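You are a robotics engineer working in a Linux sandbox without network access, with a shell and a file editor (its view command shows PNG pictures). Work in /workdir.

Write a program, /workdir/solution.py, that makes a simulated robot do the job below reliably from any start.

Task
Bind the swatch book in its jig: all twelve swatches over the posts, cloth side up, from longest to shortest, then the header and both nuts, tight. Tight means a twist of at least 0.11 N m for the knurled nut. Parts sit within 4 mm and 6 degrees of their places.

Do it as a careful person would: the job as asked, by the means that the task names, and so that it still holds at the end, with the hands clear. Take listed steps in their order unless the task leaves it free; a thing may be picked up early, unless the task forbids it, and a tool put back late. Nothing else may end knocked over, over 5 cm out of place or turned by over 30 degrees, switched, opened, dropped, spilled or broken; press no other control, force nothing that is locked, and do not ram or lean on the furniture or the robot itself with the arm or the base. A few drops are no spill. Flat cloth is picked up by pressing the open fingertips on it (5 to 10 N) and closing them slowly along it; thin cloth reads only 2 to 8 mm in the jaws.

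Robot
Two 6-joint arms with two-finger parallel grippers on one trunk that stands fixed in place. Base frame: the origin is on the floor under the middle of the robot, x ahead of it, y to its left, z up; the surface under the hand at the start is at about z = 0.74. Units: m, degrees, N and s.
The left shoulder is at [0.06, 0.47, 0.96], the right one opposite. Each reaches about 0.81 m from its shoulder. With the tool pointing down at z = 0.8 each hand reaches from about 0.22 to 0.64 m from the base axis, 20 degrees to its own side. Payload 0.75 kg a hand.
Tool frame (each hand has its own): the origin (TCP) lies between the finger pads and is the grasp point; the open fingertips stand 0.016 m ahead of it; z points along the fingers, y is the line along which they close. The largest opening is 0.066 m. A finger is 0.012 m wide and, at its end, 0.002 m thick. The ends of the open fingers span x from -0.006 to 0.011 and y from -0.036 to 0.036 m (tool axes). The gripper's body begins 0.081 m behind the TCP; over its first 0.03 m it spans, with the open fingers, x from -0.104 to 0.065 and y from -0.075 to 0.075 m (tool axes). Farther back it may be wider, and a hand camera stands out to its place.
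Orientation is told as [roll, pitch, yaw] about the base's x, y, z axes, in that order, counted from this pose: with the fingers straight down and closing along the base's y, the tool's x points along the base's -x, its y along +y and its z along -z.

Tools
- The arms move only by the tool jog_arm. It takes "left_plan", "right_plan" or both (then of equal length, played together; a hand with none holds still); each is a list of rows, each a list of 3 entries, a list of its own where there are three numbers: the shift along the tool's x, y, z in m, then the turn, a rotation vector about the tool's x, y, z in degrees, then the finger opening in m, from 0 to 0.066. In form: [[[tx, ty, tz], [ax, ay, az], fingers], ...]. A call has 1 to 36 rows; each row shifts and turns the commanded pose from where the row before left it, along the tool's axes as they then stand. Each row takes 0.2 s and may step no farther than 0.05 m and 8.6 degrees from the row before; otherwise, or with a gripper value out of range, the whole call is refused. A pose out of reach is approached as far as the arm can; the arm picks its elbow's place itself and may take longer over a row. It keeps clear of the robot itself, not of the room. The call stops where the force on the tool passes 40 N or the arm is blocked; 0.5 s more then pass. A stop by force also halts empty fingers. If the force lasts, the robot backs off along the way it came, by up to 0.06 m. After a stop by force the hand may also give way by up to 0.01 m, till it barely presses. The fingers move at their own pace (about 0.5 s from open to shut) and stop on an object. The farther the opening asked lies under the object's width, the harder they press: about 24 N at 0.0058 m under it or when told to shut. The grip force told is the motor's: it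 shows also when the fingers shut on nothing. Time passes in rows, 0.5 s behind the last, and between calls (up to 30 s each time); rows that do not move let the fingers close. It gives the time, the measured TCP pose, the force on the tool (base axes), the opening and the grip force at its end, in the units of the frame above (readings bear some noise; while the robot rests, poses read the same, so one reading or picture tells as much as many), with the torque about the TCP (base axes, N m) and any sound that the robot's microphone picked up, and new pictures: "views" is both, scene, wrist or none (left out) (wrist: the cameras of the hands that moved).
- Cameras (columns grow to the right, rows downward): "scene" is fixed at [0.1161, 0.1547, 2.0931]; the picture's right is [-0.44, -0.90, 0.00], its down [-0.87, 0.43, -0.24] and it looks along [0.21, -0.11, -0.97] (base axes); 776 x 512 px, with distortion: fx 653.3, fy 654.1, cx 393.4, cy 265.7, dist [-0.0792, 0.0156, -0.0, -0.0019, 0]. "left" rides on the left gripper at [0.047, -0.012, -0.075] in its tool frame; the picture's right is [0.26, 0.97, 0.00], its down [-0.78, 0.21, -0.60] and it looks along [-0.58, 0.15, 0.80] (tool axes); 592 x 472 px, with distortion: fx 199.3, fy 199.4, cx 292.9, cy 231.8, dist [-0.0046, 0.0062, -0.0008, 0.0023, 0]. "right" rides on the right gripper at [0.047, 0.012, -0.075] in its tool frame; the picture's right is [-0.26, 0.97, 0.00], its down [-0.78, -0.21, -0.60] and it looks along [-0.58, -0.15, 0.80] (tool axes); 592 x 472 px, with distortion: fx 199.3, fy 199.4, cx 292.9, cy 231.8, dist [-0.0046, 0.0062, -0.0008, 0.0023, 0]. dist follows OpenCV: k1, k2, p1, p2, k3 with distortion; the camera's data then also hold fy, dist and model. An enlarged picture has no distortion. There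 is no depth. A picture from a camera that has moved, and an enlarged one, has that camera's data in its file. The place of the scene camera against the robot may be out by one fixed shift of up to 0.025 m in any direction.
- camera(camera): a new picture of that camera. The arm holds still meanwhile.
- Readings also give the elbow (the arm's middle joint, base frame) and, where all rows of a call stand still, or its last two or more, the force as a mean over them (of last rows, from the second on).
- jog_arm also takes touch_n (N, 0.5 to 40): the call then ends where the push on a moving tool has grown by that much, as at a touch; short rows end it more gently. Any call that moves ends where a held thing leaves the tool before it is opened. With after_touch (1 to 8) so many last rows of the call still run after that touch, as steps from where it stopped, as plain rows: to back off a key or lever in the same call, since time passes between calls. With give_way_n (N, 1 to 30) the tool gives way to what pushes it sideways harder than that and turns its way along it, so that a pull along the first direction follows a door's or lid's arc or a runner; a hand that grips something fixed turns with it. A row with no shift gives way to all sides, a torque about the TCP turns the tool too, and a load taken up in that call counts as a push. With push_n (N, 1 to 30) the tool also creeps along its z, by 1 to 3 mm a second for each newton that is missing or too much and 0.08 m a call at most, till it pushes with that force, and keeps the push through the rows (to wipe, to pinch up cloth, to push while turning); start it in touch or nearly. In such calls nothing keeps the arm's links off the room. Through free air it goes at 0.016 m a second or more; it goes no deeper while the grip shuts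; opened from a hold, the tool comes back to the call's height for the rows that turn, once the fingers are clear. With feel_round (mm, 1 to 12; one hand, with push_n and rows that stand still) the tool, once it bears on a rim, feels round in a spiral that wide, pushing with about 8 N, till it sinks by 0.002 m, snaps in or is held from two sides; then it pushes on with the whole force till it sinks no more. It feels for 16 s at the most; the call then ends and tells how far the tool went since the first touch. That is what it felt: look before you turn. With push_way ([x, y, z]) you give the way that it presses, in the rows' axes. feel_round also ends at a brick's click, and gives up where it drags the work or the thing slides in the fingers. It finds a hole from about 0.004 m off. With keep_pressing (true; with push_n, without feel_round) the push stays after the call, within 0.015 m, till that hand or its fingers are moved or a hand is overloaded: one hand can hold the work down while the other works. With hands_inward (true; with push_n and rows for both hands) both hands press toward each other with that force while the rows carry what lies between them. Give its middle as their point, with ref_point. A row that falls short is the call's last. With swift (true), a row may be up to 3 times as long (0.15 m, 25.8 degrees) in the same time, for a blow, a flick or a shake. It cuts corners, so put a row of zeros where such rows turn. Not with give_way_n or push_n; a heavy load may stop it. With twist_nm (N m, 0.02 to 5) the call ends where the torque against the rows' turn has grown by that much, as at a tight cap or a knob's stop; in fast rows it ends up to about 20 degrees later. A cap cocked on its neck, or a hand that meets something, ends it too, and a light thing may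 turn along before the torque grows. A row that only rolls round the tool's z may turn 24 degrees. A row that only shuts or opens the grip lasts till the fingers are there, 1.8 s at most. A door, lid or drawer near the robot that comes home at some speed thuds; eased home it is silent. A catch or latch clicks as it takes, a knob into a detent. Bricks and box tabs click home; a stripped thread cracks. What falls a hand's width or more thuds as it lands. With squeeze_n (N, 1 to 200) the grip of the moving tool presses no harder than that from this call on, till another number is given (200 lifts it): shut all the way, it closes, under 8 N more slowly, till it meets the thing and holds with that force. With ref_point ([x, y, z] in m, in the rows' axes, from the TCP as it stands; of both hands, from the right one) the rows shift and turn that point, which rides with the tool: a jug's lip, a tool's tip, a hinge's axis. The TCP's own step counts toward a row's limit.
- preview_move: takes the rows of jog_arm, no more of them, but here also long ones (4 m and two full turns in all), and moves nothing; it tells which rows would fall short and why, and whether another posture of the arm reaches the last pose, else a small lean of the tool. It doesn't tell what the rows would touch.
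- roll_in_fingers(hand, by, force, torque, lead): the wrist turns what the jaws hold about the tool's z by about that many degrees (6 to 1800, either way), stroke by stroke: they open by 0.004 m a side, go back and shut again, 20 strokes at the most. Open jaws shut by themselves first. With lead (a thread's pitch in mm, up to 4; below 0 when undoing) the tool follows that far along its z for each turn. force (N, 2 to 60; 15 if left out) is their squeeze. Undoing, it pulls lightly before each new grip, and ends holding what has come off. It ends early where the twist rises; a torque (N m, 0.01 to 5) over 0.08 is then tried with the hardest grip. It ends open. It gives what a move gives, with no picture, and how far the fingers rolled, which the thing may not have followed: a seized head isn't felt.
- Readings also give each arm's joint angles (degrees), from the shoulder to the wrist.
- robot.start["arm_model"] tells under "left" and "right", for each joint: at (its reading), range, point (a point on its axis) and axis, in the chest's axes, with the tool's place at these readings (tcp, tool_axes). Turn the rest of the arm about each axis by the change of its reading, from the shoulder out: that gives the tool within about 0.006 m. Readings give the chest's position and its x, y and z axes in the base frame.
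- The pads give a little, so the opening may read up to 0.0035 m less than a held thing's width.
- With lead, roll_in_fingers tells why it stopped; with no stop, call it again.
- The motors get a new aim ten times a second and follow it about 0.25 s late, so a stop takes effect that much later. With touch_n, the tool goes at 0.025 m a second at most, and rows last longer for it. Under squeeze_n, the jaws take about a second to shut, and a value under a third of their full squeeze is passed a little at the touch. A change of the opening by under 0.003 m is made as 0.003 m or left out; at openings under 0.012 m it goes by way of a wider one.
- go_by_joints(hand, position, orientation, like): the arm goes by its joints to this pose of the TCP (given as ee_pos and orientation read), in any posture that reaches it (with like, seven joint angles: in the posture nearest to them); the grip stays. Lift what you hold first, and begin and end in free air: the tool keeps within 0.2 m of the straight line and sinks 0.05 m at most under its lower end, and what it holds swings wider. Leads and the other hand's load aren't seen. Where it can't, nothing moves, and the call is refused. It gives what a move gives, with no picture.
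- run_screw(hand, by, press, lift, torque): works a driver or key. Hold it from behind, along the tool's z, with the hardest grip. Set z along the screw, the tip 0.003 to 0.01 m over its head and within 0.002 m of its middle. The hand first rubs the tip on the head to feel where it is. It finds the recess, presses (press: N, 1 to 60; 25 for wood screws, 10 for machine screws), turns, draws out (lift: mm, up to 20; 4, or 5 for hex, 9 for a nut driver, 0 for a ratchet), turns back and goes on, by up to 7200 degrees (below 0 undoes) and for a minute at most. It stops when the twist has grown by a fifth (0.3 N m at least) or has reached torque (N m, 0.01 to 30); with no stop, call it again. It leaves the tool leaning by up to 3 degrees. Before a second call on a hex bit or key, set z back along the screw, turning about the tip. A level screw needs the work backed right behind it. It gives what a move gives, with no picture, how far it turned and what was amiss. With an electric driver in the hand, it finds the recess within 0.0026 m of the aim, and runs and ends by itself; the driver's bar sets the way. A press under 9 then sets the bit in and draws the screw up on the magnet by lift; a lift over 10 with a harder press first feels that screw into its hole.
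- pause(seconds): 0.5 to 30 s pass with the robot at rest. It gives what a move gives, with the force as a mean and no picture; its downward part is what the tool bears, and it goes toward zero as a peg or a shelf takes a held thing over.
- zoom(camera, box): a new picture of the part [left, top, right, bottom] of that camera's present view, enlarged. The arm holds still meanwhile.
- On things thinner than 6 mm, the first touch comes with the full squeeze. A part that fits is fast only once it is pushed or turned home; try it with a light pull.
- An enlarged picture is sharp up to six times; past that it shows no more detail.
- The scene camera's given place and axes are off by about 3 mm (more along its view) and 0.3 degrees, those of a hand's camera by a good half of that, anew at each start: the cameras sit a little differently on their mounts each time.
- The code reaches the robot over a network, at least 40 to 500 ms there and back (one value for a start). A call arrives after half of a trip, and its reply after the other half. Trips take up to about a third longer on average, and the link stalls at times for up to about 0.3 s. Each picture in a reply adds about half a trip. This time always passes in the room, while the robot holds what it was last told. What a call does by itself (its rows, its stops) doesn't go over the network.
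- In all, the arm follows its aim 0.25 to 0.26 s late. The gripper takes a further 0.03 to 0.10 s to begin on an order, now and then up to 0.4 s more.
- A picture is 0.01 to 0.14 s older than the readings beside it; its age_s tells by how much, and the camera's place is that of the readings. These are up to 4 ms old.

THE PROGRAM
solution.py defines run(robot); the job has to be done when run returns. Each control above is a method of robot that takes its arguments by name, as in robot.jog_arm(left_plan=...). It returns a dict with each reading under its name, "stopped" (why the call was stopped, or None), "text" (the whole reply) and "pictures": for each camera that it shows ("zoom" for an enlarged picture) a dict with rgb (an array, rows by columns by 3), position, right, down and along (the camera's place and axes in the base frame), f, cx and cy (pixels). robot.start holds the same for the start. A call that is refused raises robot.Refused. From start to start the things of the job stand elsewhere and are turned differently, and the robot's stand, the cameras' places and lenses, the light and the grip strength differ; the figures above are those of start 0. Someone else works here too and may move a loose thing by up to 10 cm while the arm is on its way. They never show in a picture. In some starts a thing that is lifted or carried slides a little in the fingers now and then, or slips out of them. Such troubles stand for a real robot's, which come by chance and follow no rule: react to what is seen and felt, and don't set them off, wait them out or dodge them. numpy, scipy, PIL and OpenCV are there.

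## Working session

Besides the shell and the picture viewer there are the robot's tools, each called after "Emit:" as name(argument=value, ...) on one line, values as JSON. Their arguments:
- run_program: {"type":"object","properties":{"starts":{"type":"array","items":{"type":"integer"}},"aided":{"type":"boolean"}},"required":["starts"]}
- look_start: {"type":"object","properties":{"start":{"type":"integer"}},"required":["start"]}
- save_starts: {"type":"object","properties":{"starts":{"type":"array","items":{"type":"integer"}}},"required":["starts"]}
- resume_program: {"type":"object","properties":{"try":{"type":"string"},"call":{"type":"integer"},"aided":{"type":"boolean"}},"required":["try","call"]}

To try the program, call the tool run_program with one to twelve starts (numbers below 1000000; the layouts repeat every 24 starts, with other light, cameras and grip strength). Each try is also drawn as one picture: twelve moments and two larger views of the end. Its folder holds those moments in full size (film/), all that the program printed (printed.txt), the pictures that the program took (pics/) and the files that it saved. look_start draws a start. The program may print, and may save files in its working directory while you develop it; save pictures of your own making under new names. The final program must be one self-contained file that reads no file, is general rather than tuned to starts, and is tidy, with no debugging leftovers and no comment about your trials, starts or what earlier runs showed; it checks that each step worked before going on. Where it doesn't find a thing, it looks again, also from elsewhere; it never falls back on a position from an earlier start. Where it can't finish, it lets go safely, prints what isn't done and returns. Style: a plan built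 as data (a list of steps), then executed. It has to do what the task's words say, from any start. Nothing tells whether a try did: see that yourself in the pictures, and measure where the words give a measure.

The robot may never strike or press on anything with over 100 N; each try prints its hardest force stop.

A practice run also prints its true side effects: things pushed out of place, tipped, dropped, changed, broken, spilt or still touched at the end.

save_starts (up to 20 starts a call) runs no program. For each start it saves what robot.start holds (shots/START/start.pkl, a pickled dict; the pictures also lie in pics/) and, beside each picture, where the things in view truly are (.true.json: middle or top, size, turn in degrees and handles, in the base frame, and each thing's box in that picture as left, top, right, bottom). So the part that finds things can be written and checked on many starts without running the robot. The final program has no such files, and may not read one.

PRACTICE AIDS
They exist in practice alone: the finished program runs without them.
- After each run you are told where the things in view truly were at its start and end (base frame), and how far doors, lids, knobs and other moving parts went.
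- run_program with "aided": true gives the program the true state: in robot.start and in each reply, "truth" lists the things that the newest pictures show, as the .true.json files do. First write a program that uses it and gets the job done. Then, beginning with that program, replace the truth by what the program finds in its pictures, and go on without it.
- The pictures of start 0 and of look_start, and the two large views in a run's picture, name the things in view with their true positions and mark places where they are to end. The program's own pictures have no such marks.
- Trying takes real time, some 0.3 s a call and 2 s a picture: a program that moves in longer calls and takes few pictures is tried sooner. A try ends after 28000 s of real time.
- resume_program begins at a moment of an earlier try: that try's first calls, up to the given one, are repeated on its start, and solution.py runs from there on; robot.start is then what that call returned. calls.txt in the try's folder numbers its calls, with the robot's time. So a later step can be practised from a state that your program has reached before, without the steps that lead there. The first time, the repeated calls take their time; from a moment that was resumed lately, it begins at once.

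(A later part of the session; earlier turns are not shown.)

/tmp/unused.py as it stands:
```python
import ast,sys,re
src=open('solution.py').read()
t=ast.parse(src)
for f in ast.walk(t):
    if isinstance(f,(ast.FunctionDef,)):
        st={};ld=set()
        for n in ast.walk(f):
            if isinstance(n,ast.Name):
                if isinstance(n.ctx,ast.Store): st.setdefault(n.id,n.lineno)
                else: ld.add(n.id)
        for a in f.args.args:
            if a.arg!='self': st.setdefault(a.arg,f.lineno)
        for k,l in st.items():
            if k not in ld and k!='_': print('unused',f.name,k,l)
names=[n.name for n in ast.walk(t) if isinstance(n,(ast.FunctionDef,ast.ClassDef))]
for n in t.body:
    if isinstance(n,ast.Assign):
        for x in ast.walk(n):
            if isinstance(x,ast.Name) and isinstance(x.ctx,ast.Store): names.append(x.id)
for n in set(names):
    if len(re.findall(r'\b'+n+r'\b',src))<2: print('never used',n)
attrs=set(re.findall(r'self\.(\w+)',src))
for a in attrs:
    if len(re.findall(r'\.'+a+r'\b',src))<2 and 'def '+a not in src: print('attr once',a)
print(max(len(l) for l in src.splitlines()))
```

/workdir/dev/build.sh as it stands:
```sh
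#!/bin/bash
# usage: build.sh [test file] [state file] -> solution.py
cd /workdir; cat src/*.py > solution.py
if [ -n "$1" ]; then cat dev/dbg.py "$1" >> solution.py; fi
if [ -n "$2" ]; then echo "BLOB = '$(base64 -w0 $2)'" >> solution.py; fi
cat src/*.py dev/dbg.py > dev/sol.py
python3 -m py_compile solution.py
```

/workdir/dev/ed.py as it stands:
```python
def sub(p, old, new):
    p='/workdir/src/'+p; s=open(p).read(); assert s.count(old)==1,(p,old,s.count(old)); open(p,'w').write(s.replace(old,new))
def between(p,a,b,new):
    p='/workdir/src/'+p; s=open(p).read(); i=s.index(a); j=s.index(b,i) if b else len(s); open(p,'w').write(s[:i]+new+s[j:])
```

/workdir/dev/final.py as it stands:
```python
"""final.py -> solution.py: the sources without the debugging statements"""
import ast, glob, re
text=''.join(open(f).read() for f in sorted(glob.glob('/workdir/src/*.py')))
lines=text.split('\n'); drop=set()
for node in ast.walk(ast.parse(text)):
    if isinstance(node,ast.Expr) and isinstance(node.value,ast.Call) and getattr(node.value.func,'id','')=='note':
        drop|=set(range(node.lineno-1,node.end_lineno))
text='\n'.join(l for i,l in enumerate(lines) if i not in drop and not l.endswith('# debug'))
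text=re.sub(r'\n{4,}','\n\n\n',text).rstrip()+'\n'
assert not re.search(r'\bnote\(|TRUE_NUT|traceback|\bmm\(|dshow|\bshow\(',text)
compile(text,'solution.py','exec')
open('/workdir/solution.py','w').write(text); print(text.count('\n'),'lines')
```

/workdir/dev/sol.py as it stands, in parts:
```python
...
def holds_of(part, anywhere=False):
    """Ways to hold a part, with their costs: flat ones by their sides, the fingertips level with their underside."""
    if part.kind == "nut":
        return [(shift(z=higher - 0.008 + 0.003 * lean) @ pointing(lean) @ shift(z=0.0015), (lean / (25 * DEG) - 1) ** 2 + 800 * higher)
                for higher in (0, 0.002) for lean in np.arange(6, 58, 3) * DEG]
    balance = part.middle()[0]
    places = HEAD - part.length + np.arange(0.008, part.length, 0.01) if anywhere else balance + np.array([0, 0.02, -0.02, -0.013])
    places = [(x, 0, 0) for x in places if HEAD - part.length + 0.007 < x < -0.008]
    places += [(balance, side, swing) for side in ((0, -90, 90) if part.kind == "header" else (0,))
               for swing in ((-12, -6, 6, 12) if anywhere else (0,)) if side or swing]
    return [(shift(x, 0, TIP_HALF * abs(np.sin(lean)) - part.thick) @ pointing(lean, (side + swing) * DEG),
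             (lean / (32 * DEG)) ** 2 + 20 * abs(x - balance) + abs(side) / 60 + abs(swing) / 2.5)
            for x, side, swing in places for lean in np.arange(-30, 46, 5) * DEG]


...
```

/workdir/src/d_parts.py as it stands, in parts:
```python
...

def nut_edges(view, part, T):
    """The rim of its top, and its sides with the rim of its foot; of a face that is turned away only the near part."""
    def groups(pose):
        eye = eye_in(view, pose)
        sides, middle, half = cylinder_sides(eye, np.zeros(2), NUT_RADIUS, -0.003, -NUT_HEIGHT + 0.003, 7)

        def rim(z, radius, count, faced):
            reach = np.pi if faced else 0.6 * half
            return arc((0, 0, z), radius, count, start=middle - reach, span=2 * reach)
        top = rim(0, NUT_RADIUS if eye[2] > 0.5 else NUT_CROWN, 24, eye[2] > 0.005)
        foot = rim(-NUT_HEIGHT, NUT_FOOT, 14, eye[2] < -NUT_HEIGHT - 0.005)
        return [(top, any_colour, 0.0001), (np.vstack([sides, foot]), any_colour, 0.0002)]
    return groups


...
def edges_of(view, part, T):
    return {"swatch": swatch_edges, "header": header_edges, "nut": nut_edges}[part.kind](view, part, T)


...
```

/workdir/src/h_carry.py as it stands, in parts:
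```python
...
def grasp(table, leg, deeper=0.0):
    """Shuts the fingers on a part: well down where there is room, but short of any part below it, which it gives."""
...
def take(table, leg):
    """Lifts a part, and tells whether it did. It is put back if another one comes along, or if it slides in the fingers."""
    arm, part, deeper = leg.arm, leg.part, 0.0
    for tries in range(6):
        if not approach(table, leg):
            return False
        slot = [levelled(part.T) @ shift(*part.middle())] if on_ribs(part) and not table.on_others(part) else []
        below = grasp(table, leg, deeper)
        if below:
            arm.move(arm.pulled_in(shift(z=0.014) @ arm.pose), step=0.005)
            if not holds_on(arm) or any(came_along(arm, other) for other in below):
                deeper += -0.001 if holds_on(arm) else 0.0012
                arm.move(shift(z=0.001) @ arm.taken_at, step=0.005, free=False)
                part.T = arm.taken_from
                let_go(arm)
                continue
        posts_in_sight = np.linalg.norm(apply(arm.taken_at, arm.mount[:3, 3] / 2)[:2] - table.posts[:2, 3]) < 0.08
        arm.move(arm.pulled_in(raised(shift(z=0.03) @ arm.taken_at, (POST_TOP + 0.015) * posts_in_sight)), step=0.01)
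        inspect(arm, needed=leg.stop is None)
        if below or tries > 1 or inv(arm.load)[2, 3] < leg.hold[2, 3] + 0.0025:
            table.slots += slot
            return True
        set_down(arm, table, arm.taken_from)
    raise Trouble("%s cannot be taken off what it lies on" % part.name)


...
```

```bash
cd /workdir; grep -n "!!!!" runs/048_start318/notes.txt; n=$(grep -n "STEP screw the right nut" runs/048_start318/notes.txt | head -1 | cut -d: -f1); sed -n "$n,$((n+45))p" runs/048_start318/notes.txt | cut -c1-220; grep -n "LEG.*nut" runs/048_start318/notes.txt runs/048_start300/notes.txt | cut -c1-220; ls runs/048_start318; cat dev/t_resume.py; ls dev
```

```text
946:689 t1165 !!!! Trouble('a pose is out of reach')
668 t1128 ==== STEP screw the right nut down 0
668 t1128 == LEG the right nut right cost 15.0 lean 42 [578.2  20.4 756. ] yaw 0.0 tilt [0. 0.] STOP [320.   0. 756.] yaw 30.0 tilt [0. 0.]
671 t1141   shown 1.0
671 t1141     fit the right nut 0.91 [-0.6  0.2  0.1] [ 0.4 -0.2 -0. ] [1. 1.] [1.   0.82]
671 t1141   end 0.68 [107. 108. 110.] [107. 108. 109.] False
671 t1141   refit the right nut [-0.6  0.2  0.1] [ 0. -0.  0.]
673 t1143   shown 1.0
673 t1143     fit the right nut 0.86 [-0.1  0.  -0.3] [ 0.  -0.1  0. ] [1.   0.86] [0.92 0.79]
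673 t1143   end 0.50 [134. 134. 135.] [134. 135. 136.] False
673 t1143   refit the right nut [-0.1  0.  -0.3] [0. 0. 0.]
674 t1145   down 0.0 [ 1.1 -0.8  4. ] {}
675 t1146   grip 15.5 21.9 [ 0.7 -0.1  3.6]
677 t1149     fit the right nut 1.00 [0.7 0.1 0.6] [-0.5 -1.3 -0. ] [0.88 0.82] [1. 1.]
677 t1149   inspect [0.7 0.1 0.6] [-0.5 -1.3 -0. ] at [576.4  19.7 853.3] yaw 40.6 tilt [-1.4 -1. ] depth 1.9
679 t1152     fit the right nut 1.00 [ 0. -0.  0.] [-0.7  0.1 -0. ] [0.88 0.82] [1. 1.]
679 t1152   inspect [ 0. -0.  0.] [-0.7  0.1 -0. ] at [577.9  21.4 772.5] yaw 40.9 tilt [-0.4  0.7] depth 1.9
680 t1153    settle 0 [-0.1  2.3  3.4] 0.0
681 t1154    settle 1 [-0.1 -2.6 -3.7] 0.1
682 t1155    settle 2 [-0.3 -0.2 -4. ] 0.0
687 t1161   shown 1.0
687 t1161     fit the right nut 0.91 [-0.8 -0.9  0. ] [ 0.  -0.4  0. ] [1. 1.] [1.   0.82]
687 t1161   end 0.65 [123. 124. 125.] [120. 123. 124.] False
687 t1161   refit the right nut [-0.8 -0.9  0. ] [ 0. -0.  0.]
689 t1165   shown 1.0
689 t1165     fit the right nut 1.00 [0.6 1.1 0.2] [ 0.2 -0.3 -0. ] [1. 1.] [1. 1.]
689 t1165   end 0.62 [123. 124. 125.] [122. 124. 125.] False
689 t1165   refit the right nut [0.7 1.1 0.2] [0. 0. 0.]
689 t1165 !!!! Trouble('a pose is out of reach')
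699 t1174 ==== STEP screw the right nut down 1
699 t1174 == LEG the right nut right cost 15.2 lean 42 [577.7  19.  756.1] yaw 0.0 tilt [ 0. -0.] STOP [320. -40. 756.] yaw -0.0 tilt [0. 0.]
701 t1187   shown 1.0
701 t1187     fit the right nut 0.93 [-0.1  0.2  0.1] [ 0.2 -0.2  0. ] [1. 1.] [1.   0.86]
701 t1187   end 0.67 [114. 115. 116.] [113. 114. 115.] False
701 t1187   refit the right nut [-0.1  0.3  0.1] [-0. -0.  0.]
703 t1189   shown 1.0
703 t1189     fit the right nut 0.89 [-0.1 -0.2 -0.2] [ 0.  -0.1  0. ] [1. 1.] [1.   0.79]
703 t1189   end 0.46 [119. 121. 122.] [116. 118. 119.] False
703 t1189   refit the right nut [-0.1 -0.2 -0.2] [0. 0. 0.]
704 t1191   down 0.0 [0.2 0.9 4.1] {}
705 t1192   grip 15.5 18.8 [-0.2  1.1  2.5]
707 t1195     fit the right nut 0.97 [ 1.1 -0.   0.3] [-0.5 -0.3  0. ] [0.83 0.75] [0.95 1.  ]
707 t1195   inspect [ 1.1 -0.   0.3] [-0.5 -0.3  0. ] at [581.4  12.  849.3] yaw 34.1 tilt [-0.2  0.1] depth 2.8
709 t1199     fit the right nut 1.00 [-0.3 -0.  -0. ] [-0.1 -0.   0. ] [0.83 0.75] [1. 1.]
709 t1199   inspect [-0.3 -0.  -0. ] [-0.1 -0.   0. ] at [317.6 -31.2 781. ] yaw 0.3 tilt [-0.2 -0.9] depth 2.8
710 t1201    settle 0 [-2.7  6.6  1.7] 0.1
711 t1202    settle 1 [-2.5  3.7  1.1] 0.0
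runs/048_start318/notes.txt:27:54 t97 == LEG the left nut left cost 4.9 lean 39 [617.1  37.9 756. ] yaw 0.0 tilt [-0.  0.] STOP [664. 260. 756.] yaw -60.0 tilt [0. 0.]
runs/048_start318/notes.txt:706:501 t799 == LEG the left nut left cost 0.0 lean 24 [663.9 261.2 756.6] yaw -60.0 tilt [0. 0.] 
runs/048_start318/notes.txt:920:668 t1128 == LEG the right nut right cost 15.0 lean 42 [578.2  20.4 756. ] yaw 0.0 tilt [0. 0.] STOP [320.   0. 756.] yaw 30.0 tilt [0. 0.]
runs/048_start318/notes.txt:948:699 t1174 == LEG the right nut right cost 15.2 lean 42 [577.7  19.  756.1] yaw 0.0 tilt [ 0. -0.] STOP [320. -40. 756.] yaw -0.0 tilt [0. 0.]
runs/048_start318/notes.txt:970:717 t1210 == LEG the right nut left cost 0.0 lean 27 [318.9 -37.  757.4] yaw -0.0 tilt [0. 0.] 
runs/048_start300/notes.txt:773:513 t756 == LEG the left nut right cost 2.0 lean 45 [605.2   3.1 756. ] yaw 0.0 tilt [0. 0.] STOP [304.   0. 756.] yaw 90.0 tilt [0. 0.]
runs/048_start300/notes.txt:793:530 t786 == LEG the left nut left cost 0.0 lean 24 [302.9   1.4 756.6] yaw 90.0 tilt [0. 0.] 
runs/048_start300/notes.txt:1058:726 t1150 == LEG the right nut right cost 2.7 lean 48 [ 679.6 -102.   756. ] yaw 0.0 tilt [-0.  0.] STOP [304.   0. 756.] yaw 120.0 tilt [0. 0.]
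runs/048_start300/notes.txt:1078:743 t1182 == LEG the right nut left cost 0.2 lean 30 [306.4  -0.1 756.4] yaw 120.0 tilt [0. 0.] 
calls.txt
film
film.png
fits.pkl
log.pkl
notes.txt
pics
printed.txt
solution.py
state_478.bin
state_501.bin
state_625.bin
state_668.bin
state_71.bin
state_894.bin

FIRST = 'screw the left nut down'
def run(robot):
    robot = Spy(robot); arms, table = thaw(robot, BLOB)
    job = Job.__new__(Job); job.arms, job.table, job.upset, job.stack_seen = arms, table, False, True
    job.working = min(arms, key=lambda a: np.linalg.norm(a.pose[:2, 3] - table.posts[:2, 3]))
    plan = make_plan(job); plan = plan[[s.what for s in plan].index(FIRST):]
    try:
        for step in plan[:2]:
            ok = attempt(job, step); dump()
            if not ok: print('FAILED', step.what); break
        job.upset = False; attempt(job, Step('clear', job.withdraw)); robot.camera(camera='scene')
    finally: dump(); print('calls', STATE['n'], 'time', STATE['t'])
ba.py
build.sh
calfit.py
dbg.py
ed.py
final.py
fits.py
jdata.py
jl.py
judge.py
kin.py
lag.py
lib0.py
mont.py
nutdet.py
nutopt.py
nutsearch.py
ov.py
overheads.py
pic.py
refits.py
replay.py
resurvey.py
s0.bin
s3.bin
show.py
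sol.py
synth.py
synth_lying.py
t_all.py
t_cal.py
t_drop.py
t_nut.py
t_nut2.py
t_nut3.py
t_nutdrop.py
t_nutfall.py
t_pick.py
t_probe.py
t_resume.py
t_shape.py
t_survey.py
tables.py
vis.py
```

```bash
cd /workdir && PYTHONPATH=dev python3 - <<'EOF'
from ed import *
sub('h_carry.py', """        below = grasp(table, leg, deeper)
        if below:""", """        below = grasp(table, leg, deeper)
        leg = replace(leg, grasp=leg.hold)          # the fingers have lined the part up with themselves
        if below:""")
sub('d_parts.py', """def nut_edges(view, part, T):""", """def nut_edges(view):""")
sub('d_parts.py', """    return {"swatch": swatch_edges, "header": header_edges, "nut": nut_edges}[part.kind](view, part, T)""",
"""    if part.kind == "nut":
        return nut_edges(view)
    return (swatch_edges if part.kind == "swatch" else header_edges)(view, part, T)""")
EOF
grep -n "nut_edges" src/*.py dev/dbg.py; sed -i "s/^FIRST = .*/FIRST = 'screw the right nut down'/; s/plan\[:2\]/plan[:1]/" dev/t_resume.py; dev/build.sh dev/t_resume.py runs/048_start318/state_668.bin; cat dev/dbg.py | head -120
```

```text
src/d_parts.py:103:def nut_edges(view):
src/d_parts.py:128:        return nut_edges(view)
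# ---- development only
import pickle, traceback
np.set_printoptions(precision=4, suppress=True, linewidth=200)
LOG = []; STATE = {'n': 0, 't': 0, 'pics': 0}; FITS = []
NOTES = []
class Spy:
    def __init__(s, robot):
        s._r = robot; s.start = robot.start; s.Refused = robot.Refused; s.truth = robot.start.get('truth')
    def __getattr__(s, name):
        def call(**k):
            r = getattr(s._r, name)(**k); STATE['n'] += 1; STATE['t'] = r.get('time', STATE['t'])
            LOG.append((STATE['n'], name, k, {a: (b if a != 'pictures' else {c: {x: y for x, y in p.items() if x != 'rgb'} for c, p in b.items()}) for a, b in r.items()}))
            STATE['pics'] += len(r.get('pictures') or {})
            if r.get('truth'): s.truth = r['truth']
            if 'heard' in r.get('text', '') or 'sound' in r.get('text', ''): note('SOUND', [l for l in r['text'].split('\n') if 'heard' in l or 'sound' in l])
            return r
        return call
def note(*a):
    NOTES.append('%d t%.0f ' % (STATE['n'], STATE['t']) + ' '.join(str(x) for x in a))
def dump(**more):
    pickle.dump(LOG, open('log.pkl', 'wb')); open('notes.txt', 'w').write('\n'.join(NOTES) + '\n')
    pickle.dump(FITS, open('fits.pkl', 'wb'))
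    if more: pickle.dump(more, open('more.pkl', 'wb'))
def mm(v): return np.round(np.array(v) * 1000, 1)
def show(T): return '%s yaw %.1f tilt %s' % (mm(T[:3, 3]), heading(T) / DEG, np.round(T[:2, 2] / DEG, 1))
def dshow(d): return '%s %s' % (mm(d[:3]), np.round(np.array(d[3:]) / DEG, 1))
def freeze(arms, table):
    import zlib
    A = [{k: v for k, v in a.__dict__.items() if k not in ('robot', 'reply', 'lens', 'held')} for a in arms]
    B = {k: v for k, v in table.__dict__.items() if k not in ('robot', 'swatches', 'header', 'nuts', 'parts', 'overhead')}
    L = [{k: v for k, v in a.lens.__dict__.items() if k not in ('img',)} for a in arms]
    held = [table.parts.index(a.held) if a.held else None for a in arms]
    open('state_%d.bin' % STATE['n'], 'wb').write(zlib.compress(pickle.dumps((A, B, L, held, [p.__dict__ for p in table.parts]))))
def thaw(robot, blob):
    import zlib, base64
    A, B, L, held, P = pickle.loads(zlib.decompress(base64.b64decode(blob)))
    table = Table(robot); table.__dict__.update(B); arms = []
    for p, d in zip(table.parts, P): p.__dict__.update(d)
    for a, l, h in zip(A, L, held):
        arm = Arm.__new__(Arm); arm.__dict__.update(a); arm.robot = robot
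        arm.lens = View.__new__(View); arm.lens.__dict__.update(l); arm.held = None if h is None else table.parts[h]; arms.append(arm)
    return arms, table

def _record(name):
    import zlib
    inner = globals()[name]
    def wrapped(view, part, *a, **k):
        item = dict(n=STATE['n'], pic=STATE['pics'], name=name, T=view.T.copy(), covered=zlib.compress(view.covered.tobytes()), hand=getattr(view, 'hand', None),
                    part=(part.kind, part.name, part.length, part.thick) if isinstance(part, Part) else part, a=a, k=k)
        r = inner(view, part, *a, **k); item['result'] = r.T if isinstance(r, Fit) else r; FITS.append(item)
        return r
    globals()[name] = wrapped
for _n in ('locate', 'fit_posts'):
    if _n in globals(): _record(_n)

def TRUE_NUT(arm):
    L = [t for t in (getattr(arm.robot, 'truth', None) or []) if t['name'].startswith('knurled')]
    L = sorted(L, key=lambda t: np.hypot(t['centre'][0] - arm.pose[0, 3] - .011, t['centre'][1] - arm.pose[1, 3] - .005))
    return (L[0]['centre'], L[0]['yaw'], L[0]['tilt']) if L else ''
```

Emit:
resume_program(try="048_start318", call=668, aided=true)

```text
start 318: the program ran to its end; ended at 1493 s after 185 calls; force stops 0; side effects: none; picture: runs/049_start318/film.png
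truly, at the start (base frame, m): black swatch middle [0.372, -0.071, 0.756], turned -100.0 degrees; brown swatch middle [0.365, 0.39, 0.756], turned -75.0 degrees; red swatch middle [0.357, -0.158, 0.756], turned -100.0 degrees; orange swatch middle [0.388, 0.305, 0.756], turned -75.0 degrees; yellow swatch middle [0.341, -0.244, 0.756], turned -100.0 degrees; green swatch middle [0.411, 0.22, 0.756], turned -75.0 degrees; teal swatch middle [0.529, -0.188, 0.756], turned -100.0 degrees; blue swatch middle [0.557, 0.35, 0.756], turned -75.0 degrees; purple swatch middle [0.544, -0.102, 0.756], turned -100.0 degrees; pink swatch middle [0.513, -0.275, 0.756], turned -100.0 degrees; beige swatch middle [0.534, 0.435, 0.756], turned -75.0 degrees; white swatch middle [0.58, 0.265, 0.756], turned -75.0 degrees; book header middle [0.303, 0.038, 0.745], turned 132.0 degrees; knurled nut middle [0.574, 0.019, 0.748], turned -156.0 degrees; knurled nut middle [0.613, 0.037, 0.748], turned 49.0 degrees; swatch book back middle [0.452, 0.07, 0.791], turned -90.0 degrees
truly, at the end (base frame, m): black swatch middle [0.453, 0.071, 0.757], turned -90.0 degrees; brown swatch middle [0.459, 0.07, 0.762], turned -89.0 degrees; red swatch middle [0.463, 0.07, 0.767], turned -89.0 degrees; orange swatch middle [0.468, 0.073, 0.772], turned -92.0 degrees; yellow swatch middle [0.473, 0.072, 0.777], turned -91.0 degrees; green swatch middle [0.478, 0.071, 0.782], turned -91.0 degrees; teal swatch middle [0.483, 0.071, 0.787], turned -91.0 degrees; blue swatch middle [0.488, 0.072, 0.792], turned -91.0 degrees; purple swatch middle [0.493, 0.071, 0.797], turned -91.0 degrees; pink swatch middle [0.498, 0.071, 0.802], turned -91.0 degrees; beige swatch middle [0.503, 0.071, 0.807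], turned -90.0 degrees; white swatch middle [0.508, 0.071, 0.812], turned -90.0 degrees; book header middle [0.518, 0.071, 0.819], turned -91.0 degrees; knurled nut middle [0.527, 0.051, 0.832], turned -108.0 degrees; knurled nut middle [0.527, 0.091, 0.832], turned 58.0 degrees
calls 185 time 1492.6
```

```bash
cd /workdir; grep -v "fit the\|shown\| end \|settle" runs/049_start318/notes.txt | head -50 | cut -c1-200
```

```text
0 t0 ==== STEP screw the right nut down 0
0 t0 == LEG the right nut right cost 15.0 lean 42 [578.2  20.4 756. ] yaw 0.0 tilt [0. 0.] STOP [320.   0. 756.] yaw 30.0 tilt [0. 0.]
6 t1145   down 0.0 [ 0.4 -0.1  4.4] {}
7 t1147   grip 15.3 19.6 [ 0.3 -0.   3.6]
9 t1149   inspect [ 1.9 -0.1  0.2] [-0.1 -0.1  0. ] at [577.3  20.4 851.3] yaw 40.5 tilt [-0.2 -0.5] depth 1.5
11 t1152   inspect [ 0.1 -0.  -0. ] [-0.1 -0.   0. ] at [578.3  21.9 772.7] yaw 40.5 tilt [ 0.  -0.2] depth 1.5
22 t1166   down 0.0 [ 1.  -0.2  3.2] {}
23 t1168   grip 15.5 20.7 [0.7 0.6 2.7]
25 t1171   inspect [0.5 0.  0.3] [-0.8  0.2  0. ] at [576.3  17.3 850.5] yaw 40.3 tilt [-0.2  1. ] depth 2.5
27 t1175   inspect [ 0.1  0.  -0.1] [ 0.2 -0.2  0. ] at [316.9   4.7 778. ] yaw 30.1 tilt [-0.  -1.2] depth 2.4
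33 t1183 == LEG the right nut left cost 0.1 lean 27 [318.6   1.2 757.3] yaw 30.0 tilt [0. 0.] 
39 t1199   down 3.5 [-0.5 -1.5  1.4] {}
40 t1200   grip 15.7 18.6 [-0.2 -1.3  1. ]
42 t1202   inspect [1.  0.3 0.8] [ 0.6 -0.5 -0. ] at [317.2   0.9 785.1] yaw -43.7 tilt [-0.3  0. ] depth 11.3
45 t1206   inspect [ 0.3 -0.  -0.2] [ 0.1  0.2 -0. ] at [530.5  51.6 862.1] yaw 3.3 tilt [-0.1 -0.2] depth 11.1
45 t1206   tip [ 0.  -0.1  0. ] [1. 1. 1.] [1.   1.   0.75]
48 t1210   inspect [-0.4 -0.   0.3] [-0.2 -0.3 -0. ] at [530.5  50.2 849.3] yaw 3.3 tilt [-0.7  0.6] depth 11.5
48 t1210   SUNK 0 [-0.4  0.7  1.1]
50 t1216   inspect [-0.2 -0.1  0.2] [ 0.6 -0.2  0. ] at [532.3  50.3 847. ] yaw 3.2 tilt [-1.  -0.1] depth 11.7
50 t1216   SUNK 1.3 [-2.2  0.4  3.4]
51 t1221   TURN 90 of 90 0.110 free [0.2 0.3 0.6] 15.7
54 t1226   NUT [1.1 0.2 5.8] to go 5.7  ([0.527, 0.051, 0.838], 165.0, 0)
58 t1236   TURN 120 of 120 0.060 free [-1.1 -1.8  0.2] 15.5
61 t1242   NUT [1.1 0.3 5.4] to go 5.4  ([0.527, 0.051, 0.838], 44.0, 0)
63 t1249   TURN 120 of 120 0.060 free [-1.  -2.3  0.5] 15.7
66 t1255   NUT [1.  0.2 5.1] to go 5.1  ([0.527, 0.051, 0.837], -73.0, 0)
68 t1262   TURN 120 of 120 0.060 free [-1.3 -2.  -0. ] 16.1
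71 t1268   NUT [1.  0.2 4.8] to go 4.7  ([0.527, 0.051, 0.837], 165.0, 0)
73 t1276   TURN 120 of 120 0.060 free [-1.2 -3.3  0.7] 15.5
76 t1281   NUT [ 0.2 -0.3  5.1] to go 4.4  ([0.527, 0.051, 0.837], 44.0, 0)
80 t1291   TURN 120 of 120 0.060 free [-0.5 -2.4 -0.6] 15.7
83 t1296   NUT [-0.3 -0.5  5. ] to go 4.1  ([0.527, 0.051, 0.836], -73.0, 0)
86 t1304   TURN 120 of 120 0.060 free [ 0.6 -0.6  0.4] 16.0
89 t1309   NUT [ 0.3 -0.2  4.3] to go 3.7  ([0.527, 0.051, 0.836], 167.0, 0)
91 t1316   TURN 120 of 120 0.060 free [-0.2 -1.6  0.3] 15.5
94 t1322   NUT [ 0.6 -0.   3.7] to go 3.4  ([0.527, 0.051, 0.836], 45.0, 0)
99 t1331   TURN 120 of 120 0.060 free [-0.7 -3.4  4.5] 15.3
102 t1337   NUT [0.9 0.1 3.2] to go 3.1  ([0.527, 0.051, 0.835], -74.0, 0)
104 t1344   TURN 120 of 120 0.060 free [-1.1 -2.2  0.4] 16.0
107 t1349   NUT [0.9 0.1 2.9] to go 2.8  ([0.527, 0.051, 0.835], 165.0, 0)
109 t1357   TURN 120 of 120 0.060 free [-0.9 -2.7 -1. ] 15.5
112 t1362   NUT [0.8 0.1 2.5] to go 2.4  ([0.527, 0.051, 0.835], 44.0, 0)
117 t1373   TURN 120 of 120 0.060 free [-0.7 -2.3  1.2] 15.5
120 t1378   NUT [0.9 0.2 2.2] to go 2.1  ([0.527, 0.051, 0.834], -68.0, 0)
122 t1386   TURN 120 of 120 0.060 free [-0.6 -1.6  1.4] 16.0
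125 t1391   NUT [0.9 0.2 1.9] to go 1.8  ([0.527, 0.051, 0.834], 174.0, 0)
130 t1401   TURN 120 of 120 0.060 free [-1.1 -1.7 -0.2] 16.0
133 t1406   NUT [0.9 0.2 1.5] to go 1.4  ([0.527, 0.051, 0.834], 52.0, 0)
135 t1412   TURN 120 of 120 0.060 free [-1.2 -2.   0.7] 15.5
138 t1418   NUT [0.9 0.1 1.2] to go 1.1  ([0.527, 0.051, 0.833], -67.0, 0)
```

```bash
cd /workdir && python3 dev/final.py && python3 /tmp/unused.py && cp solution.py /tmp/final_v2.py && diff /tmp/final_v1.py solution.py; for r in 048_start318 048_start300 048_start303; do echo $r; awk '/STEP (re)?tighten/{p=1} /STEP screw/{p=0} p' runs/$r/notes.txt | grep "STEP\|TURN\|NUT" | cut -c1-130 | sed 's/^[0-9]* t[0-9]* *//' | awk '/NUT/{printf "[%s] ", $(NF-1); next} /TURN/{printf "%s/%s %s %s ", $2,$4,$5,$6; next} {printf "\n%s: ", $0}'; echo; done
```

```text
2426 lines
147
754c754
< def nut_edges(view, part, T):
---
> def nut_edges(view):
778c778,780
<     return {"swatch": swatch_edges, "header": header_edges, "nut": nut_edges}[part.kind](view, part, T)
---
>     if part.kind == "nut":
>         return nut_edges(view)
>     return (swatch_edges if part.kind == "swatch" else header_edges)(view, part, T)
1918a1921
>         leg = replace(leg, grasp=leg.hold)          # the fingers have lined the part up with themselves
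048_start318

==== STEP tighten the left nut 0: [76.0,] 23/79 0.060 STIFF [71.0,] [71.0,] [71.0,] 27/28 0.220 free [59.0,] 27/28 0.220 free [59.0,] 2/28 0.110 STIFF [60.0,] [60.0,] 27/28 0.220 free [58.0,] 
==== STEP tighten the right nut 0: [-152.0,] 27/28 0.220 free [-154.0,] 23/28 0.220 STIFF [-155.0,] [-155.0,] 27/28 0.110 free [-155.0,] 2/28 0.090 STIFF [-154.0,] [-154.0,] 27/28 0.220 free [-155.0,] 
==== STEP retighten the left nut 0: [58.0,] [58.0,] 27/28 0.220 free [57.0,] 27/28 0.220 free [57.0,] 1/28 0.110 STIFF [58.0,] [58.0,] 27/28 0.220 free [56.0,] 
==== STEP retighten the right nut 0: [-155.0,] [-155.0,] 27/28 0.220 free [-156.0,] 27/28 0.220 free [-156.0,] 27/28 0.110 free [-156.0,] 27/28 0.090 free [-157.0,] 2/28 0.075 STIFF [-156.0,] [-156.0,] 27/28 0.220 free [-157.0,] 
==== STEP check the book 0: 
==== STEP take the hands clear 0: 
048_start300

==== STEP tighten the left nut 0: [-60.0,] 26/28 0.220 free [-81.0,] 26/28 0.220 free [-82.0,] 2/28 0.110 STIFF [-80.0,] [-80.0,] 26/28 0.220 free [-82.0,] 
==== STEP tighten the right nut 0: [43.0,] 27/28 0.220 free [39.0,] 11/28 0.220 STIFF [36.0,] [36.0,] 11/28 0.110 STIFF [36.0,] [36.0,] 27/28 0.220 free [35.0,] 
==== STEP retighten the left nut 0: [-82.0,] [-82.0,] 25/28 0.220 STIFF [-83.0,] [-83.0,] 26/28 0.220 free [-83.0,] 26/28 0.110 free [-84.0,] 27/28 0.090 free [-84.0,] 2/28 0.075 STIFF [-83.0,] [-83.0,] 27/28 0.220 free [-85.0,] 
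==== STEP retighten the right nut 0: [35.0,] [35.0,] 27/28 0.220 free [35.0,] 27/28 0.220 free [34.0,] 9/28 0.110 STIFF [34.0,] [34.0,] 27/28 0.220 free [33.0,] 
==== STEP check the book 0: 
==== STEP take the hands clear 0: 
048_start303

==== STEP tighten the left nut 0: [91.0,] 28/28 0.220 free [83.0,] 10/28 0.220 STIFF [82.0,] [82.0,] 9/28 0.110 STIFF [82.0,] [82.0,] 27/28 0.220 free [81.0,] 
==== STEP tighten the right nut 0: [-55.0,] 28/28 0.220 free [-60.0,] 9/28 0.220 STIFF [-63.0,] [-63.0,] 27/28 0.110 free [-65.0,] 5/28 0.090 STIFF [-64.0,] [-64.0,] 27/28 0.220 free [-66.0,] 
==== STEP retighten the left nut 0: [81.0,] [81.0,] 27/28 0.220 free [79.0,] 27/28 0.220 free [77.0,] 13/28 0.110 STIFF [77.0,] [77.0,] 27/28 0.220 free [76.0,] 
==== STEP retighten the right nut 0: [-66.0,] [-66.0,] 27/28 0.220 free [-67.0,] 27/28 0.220 free [-67.0,] 9/28 0.110 STIFF [-67.0,] [-67.0,] 27/28 0.220 free [-68.0,] 
==== STEP check the book 0: 
==== STEP take the hands clear 0: 
```

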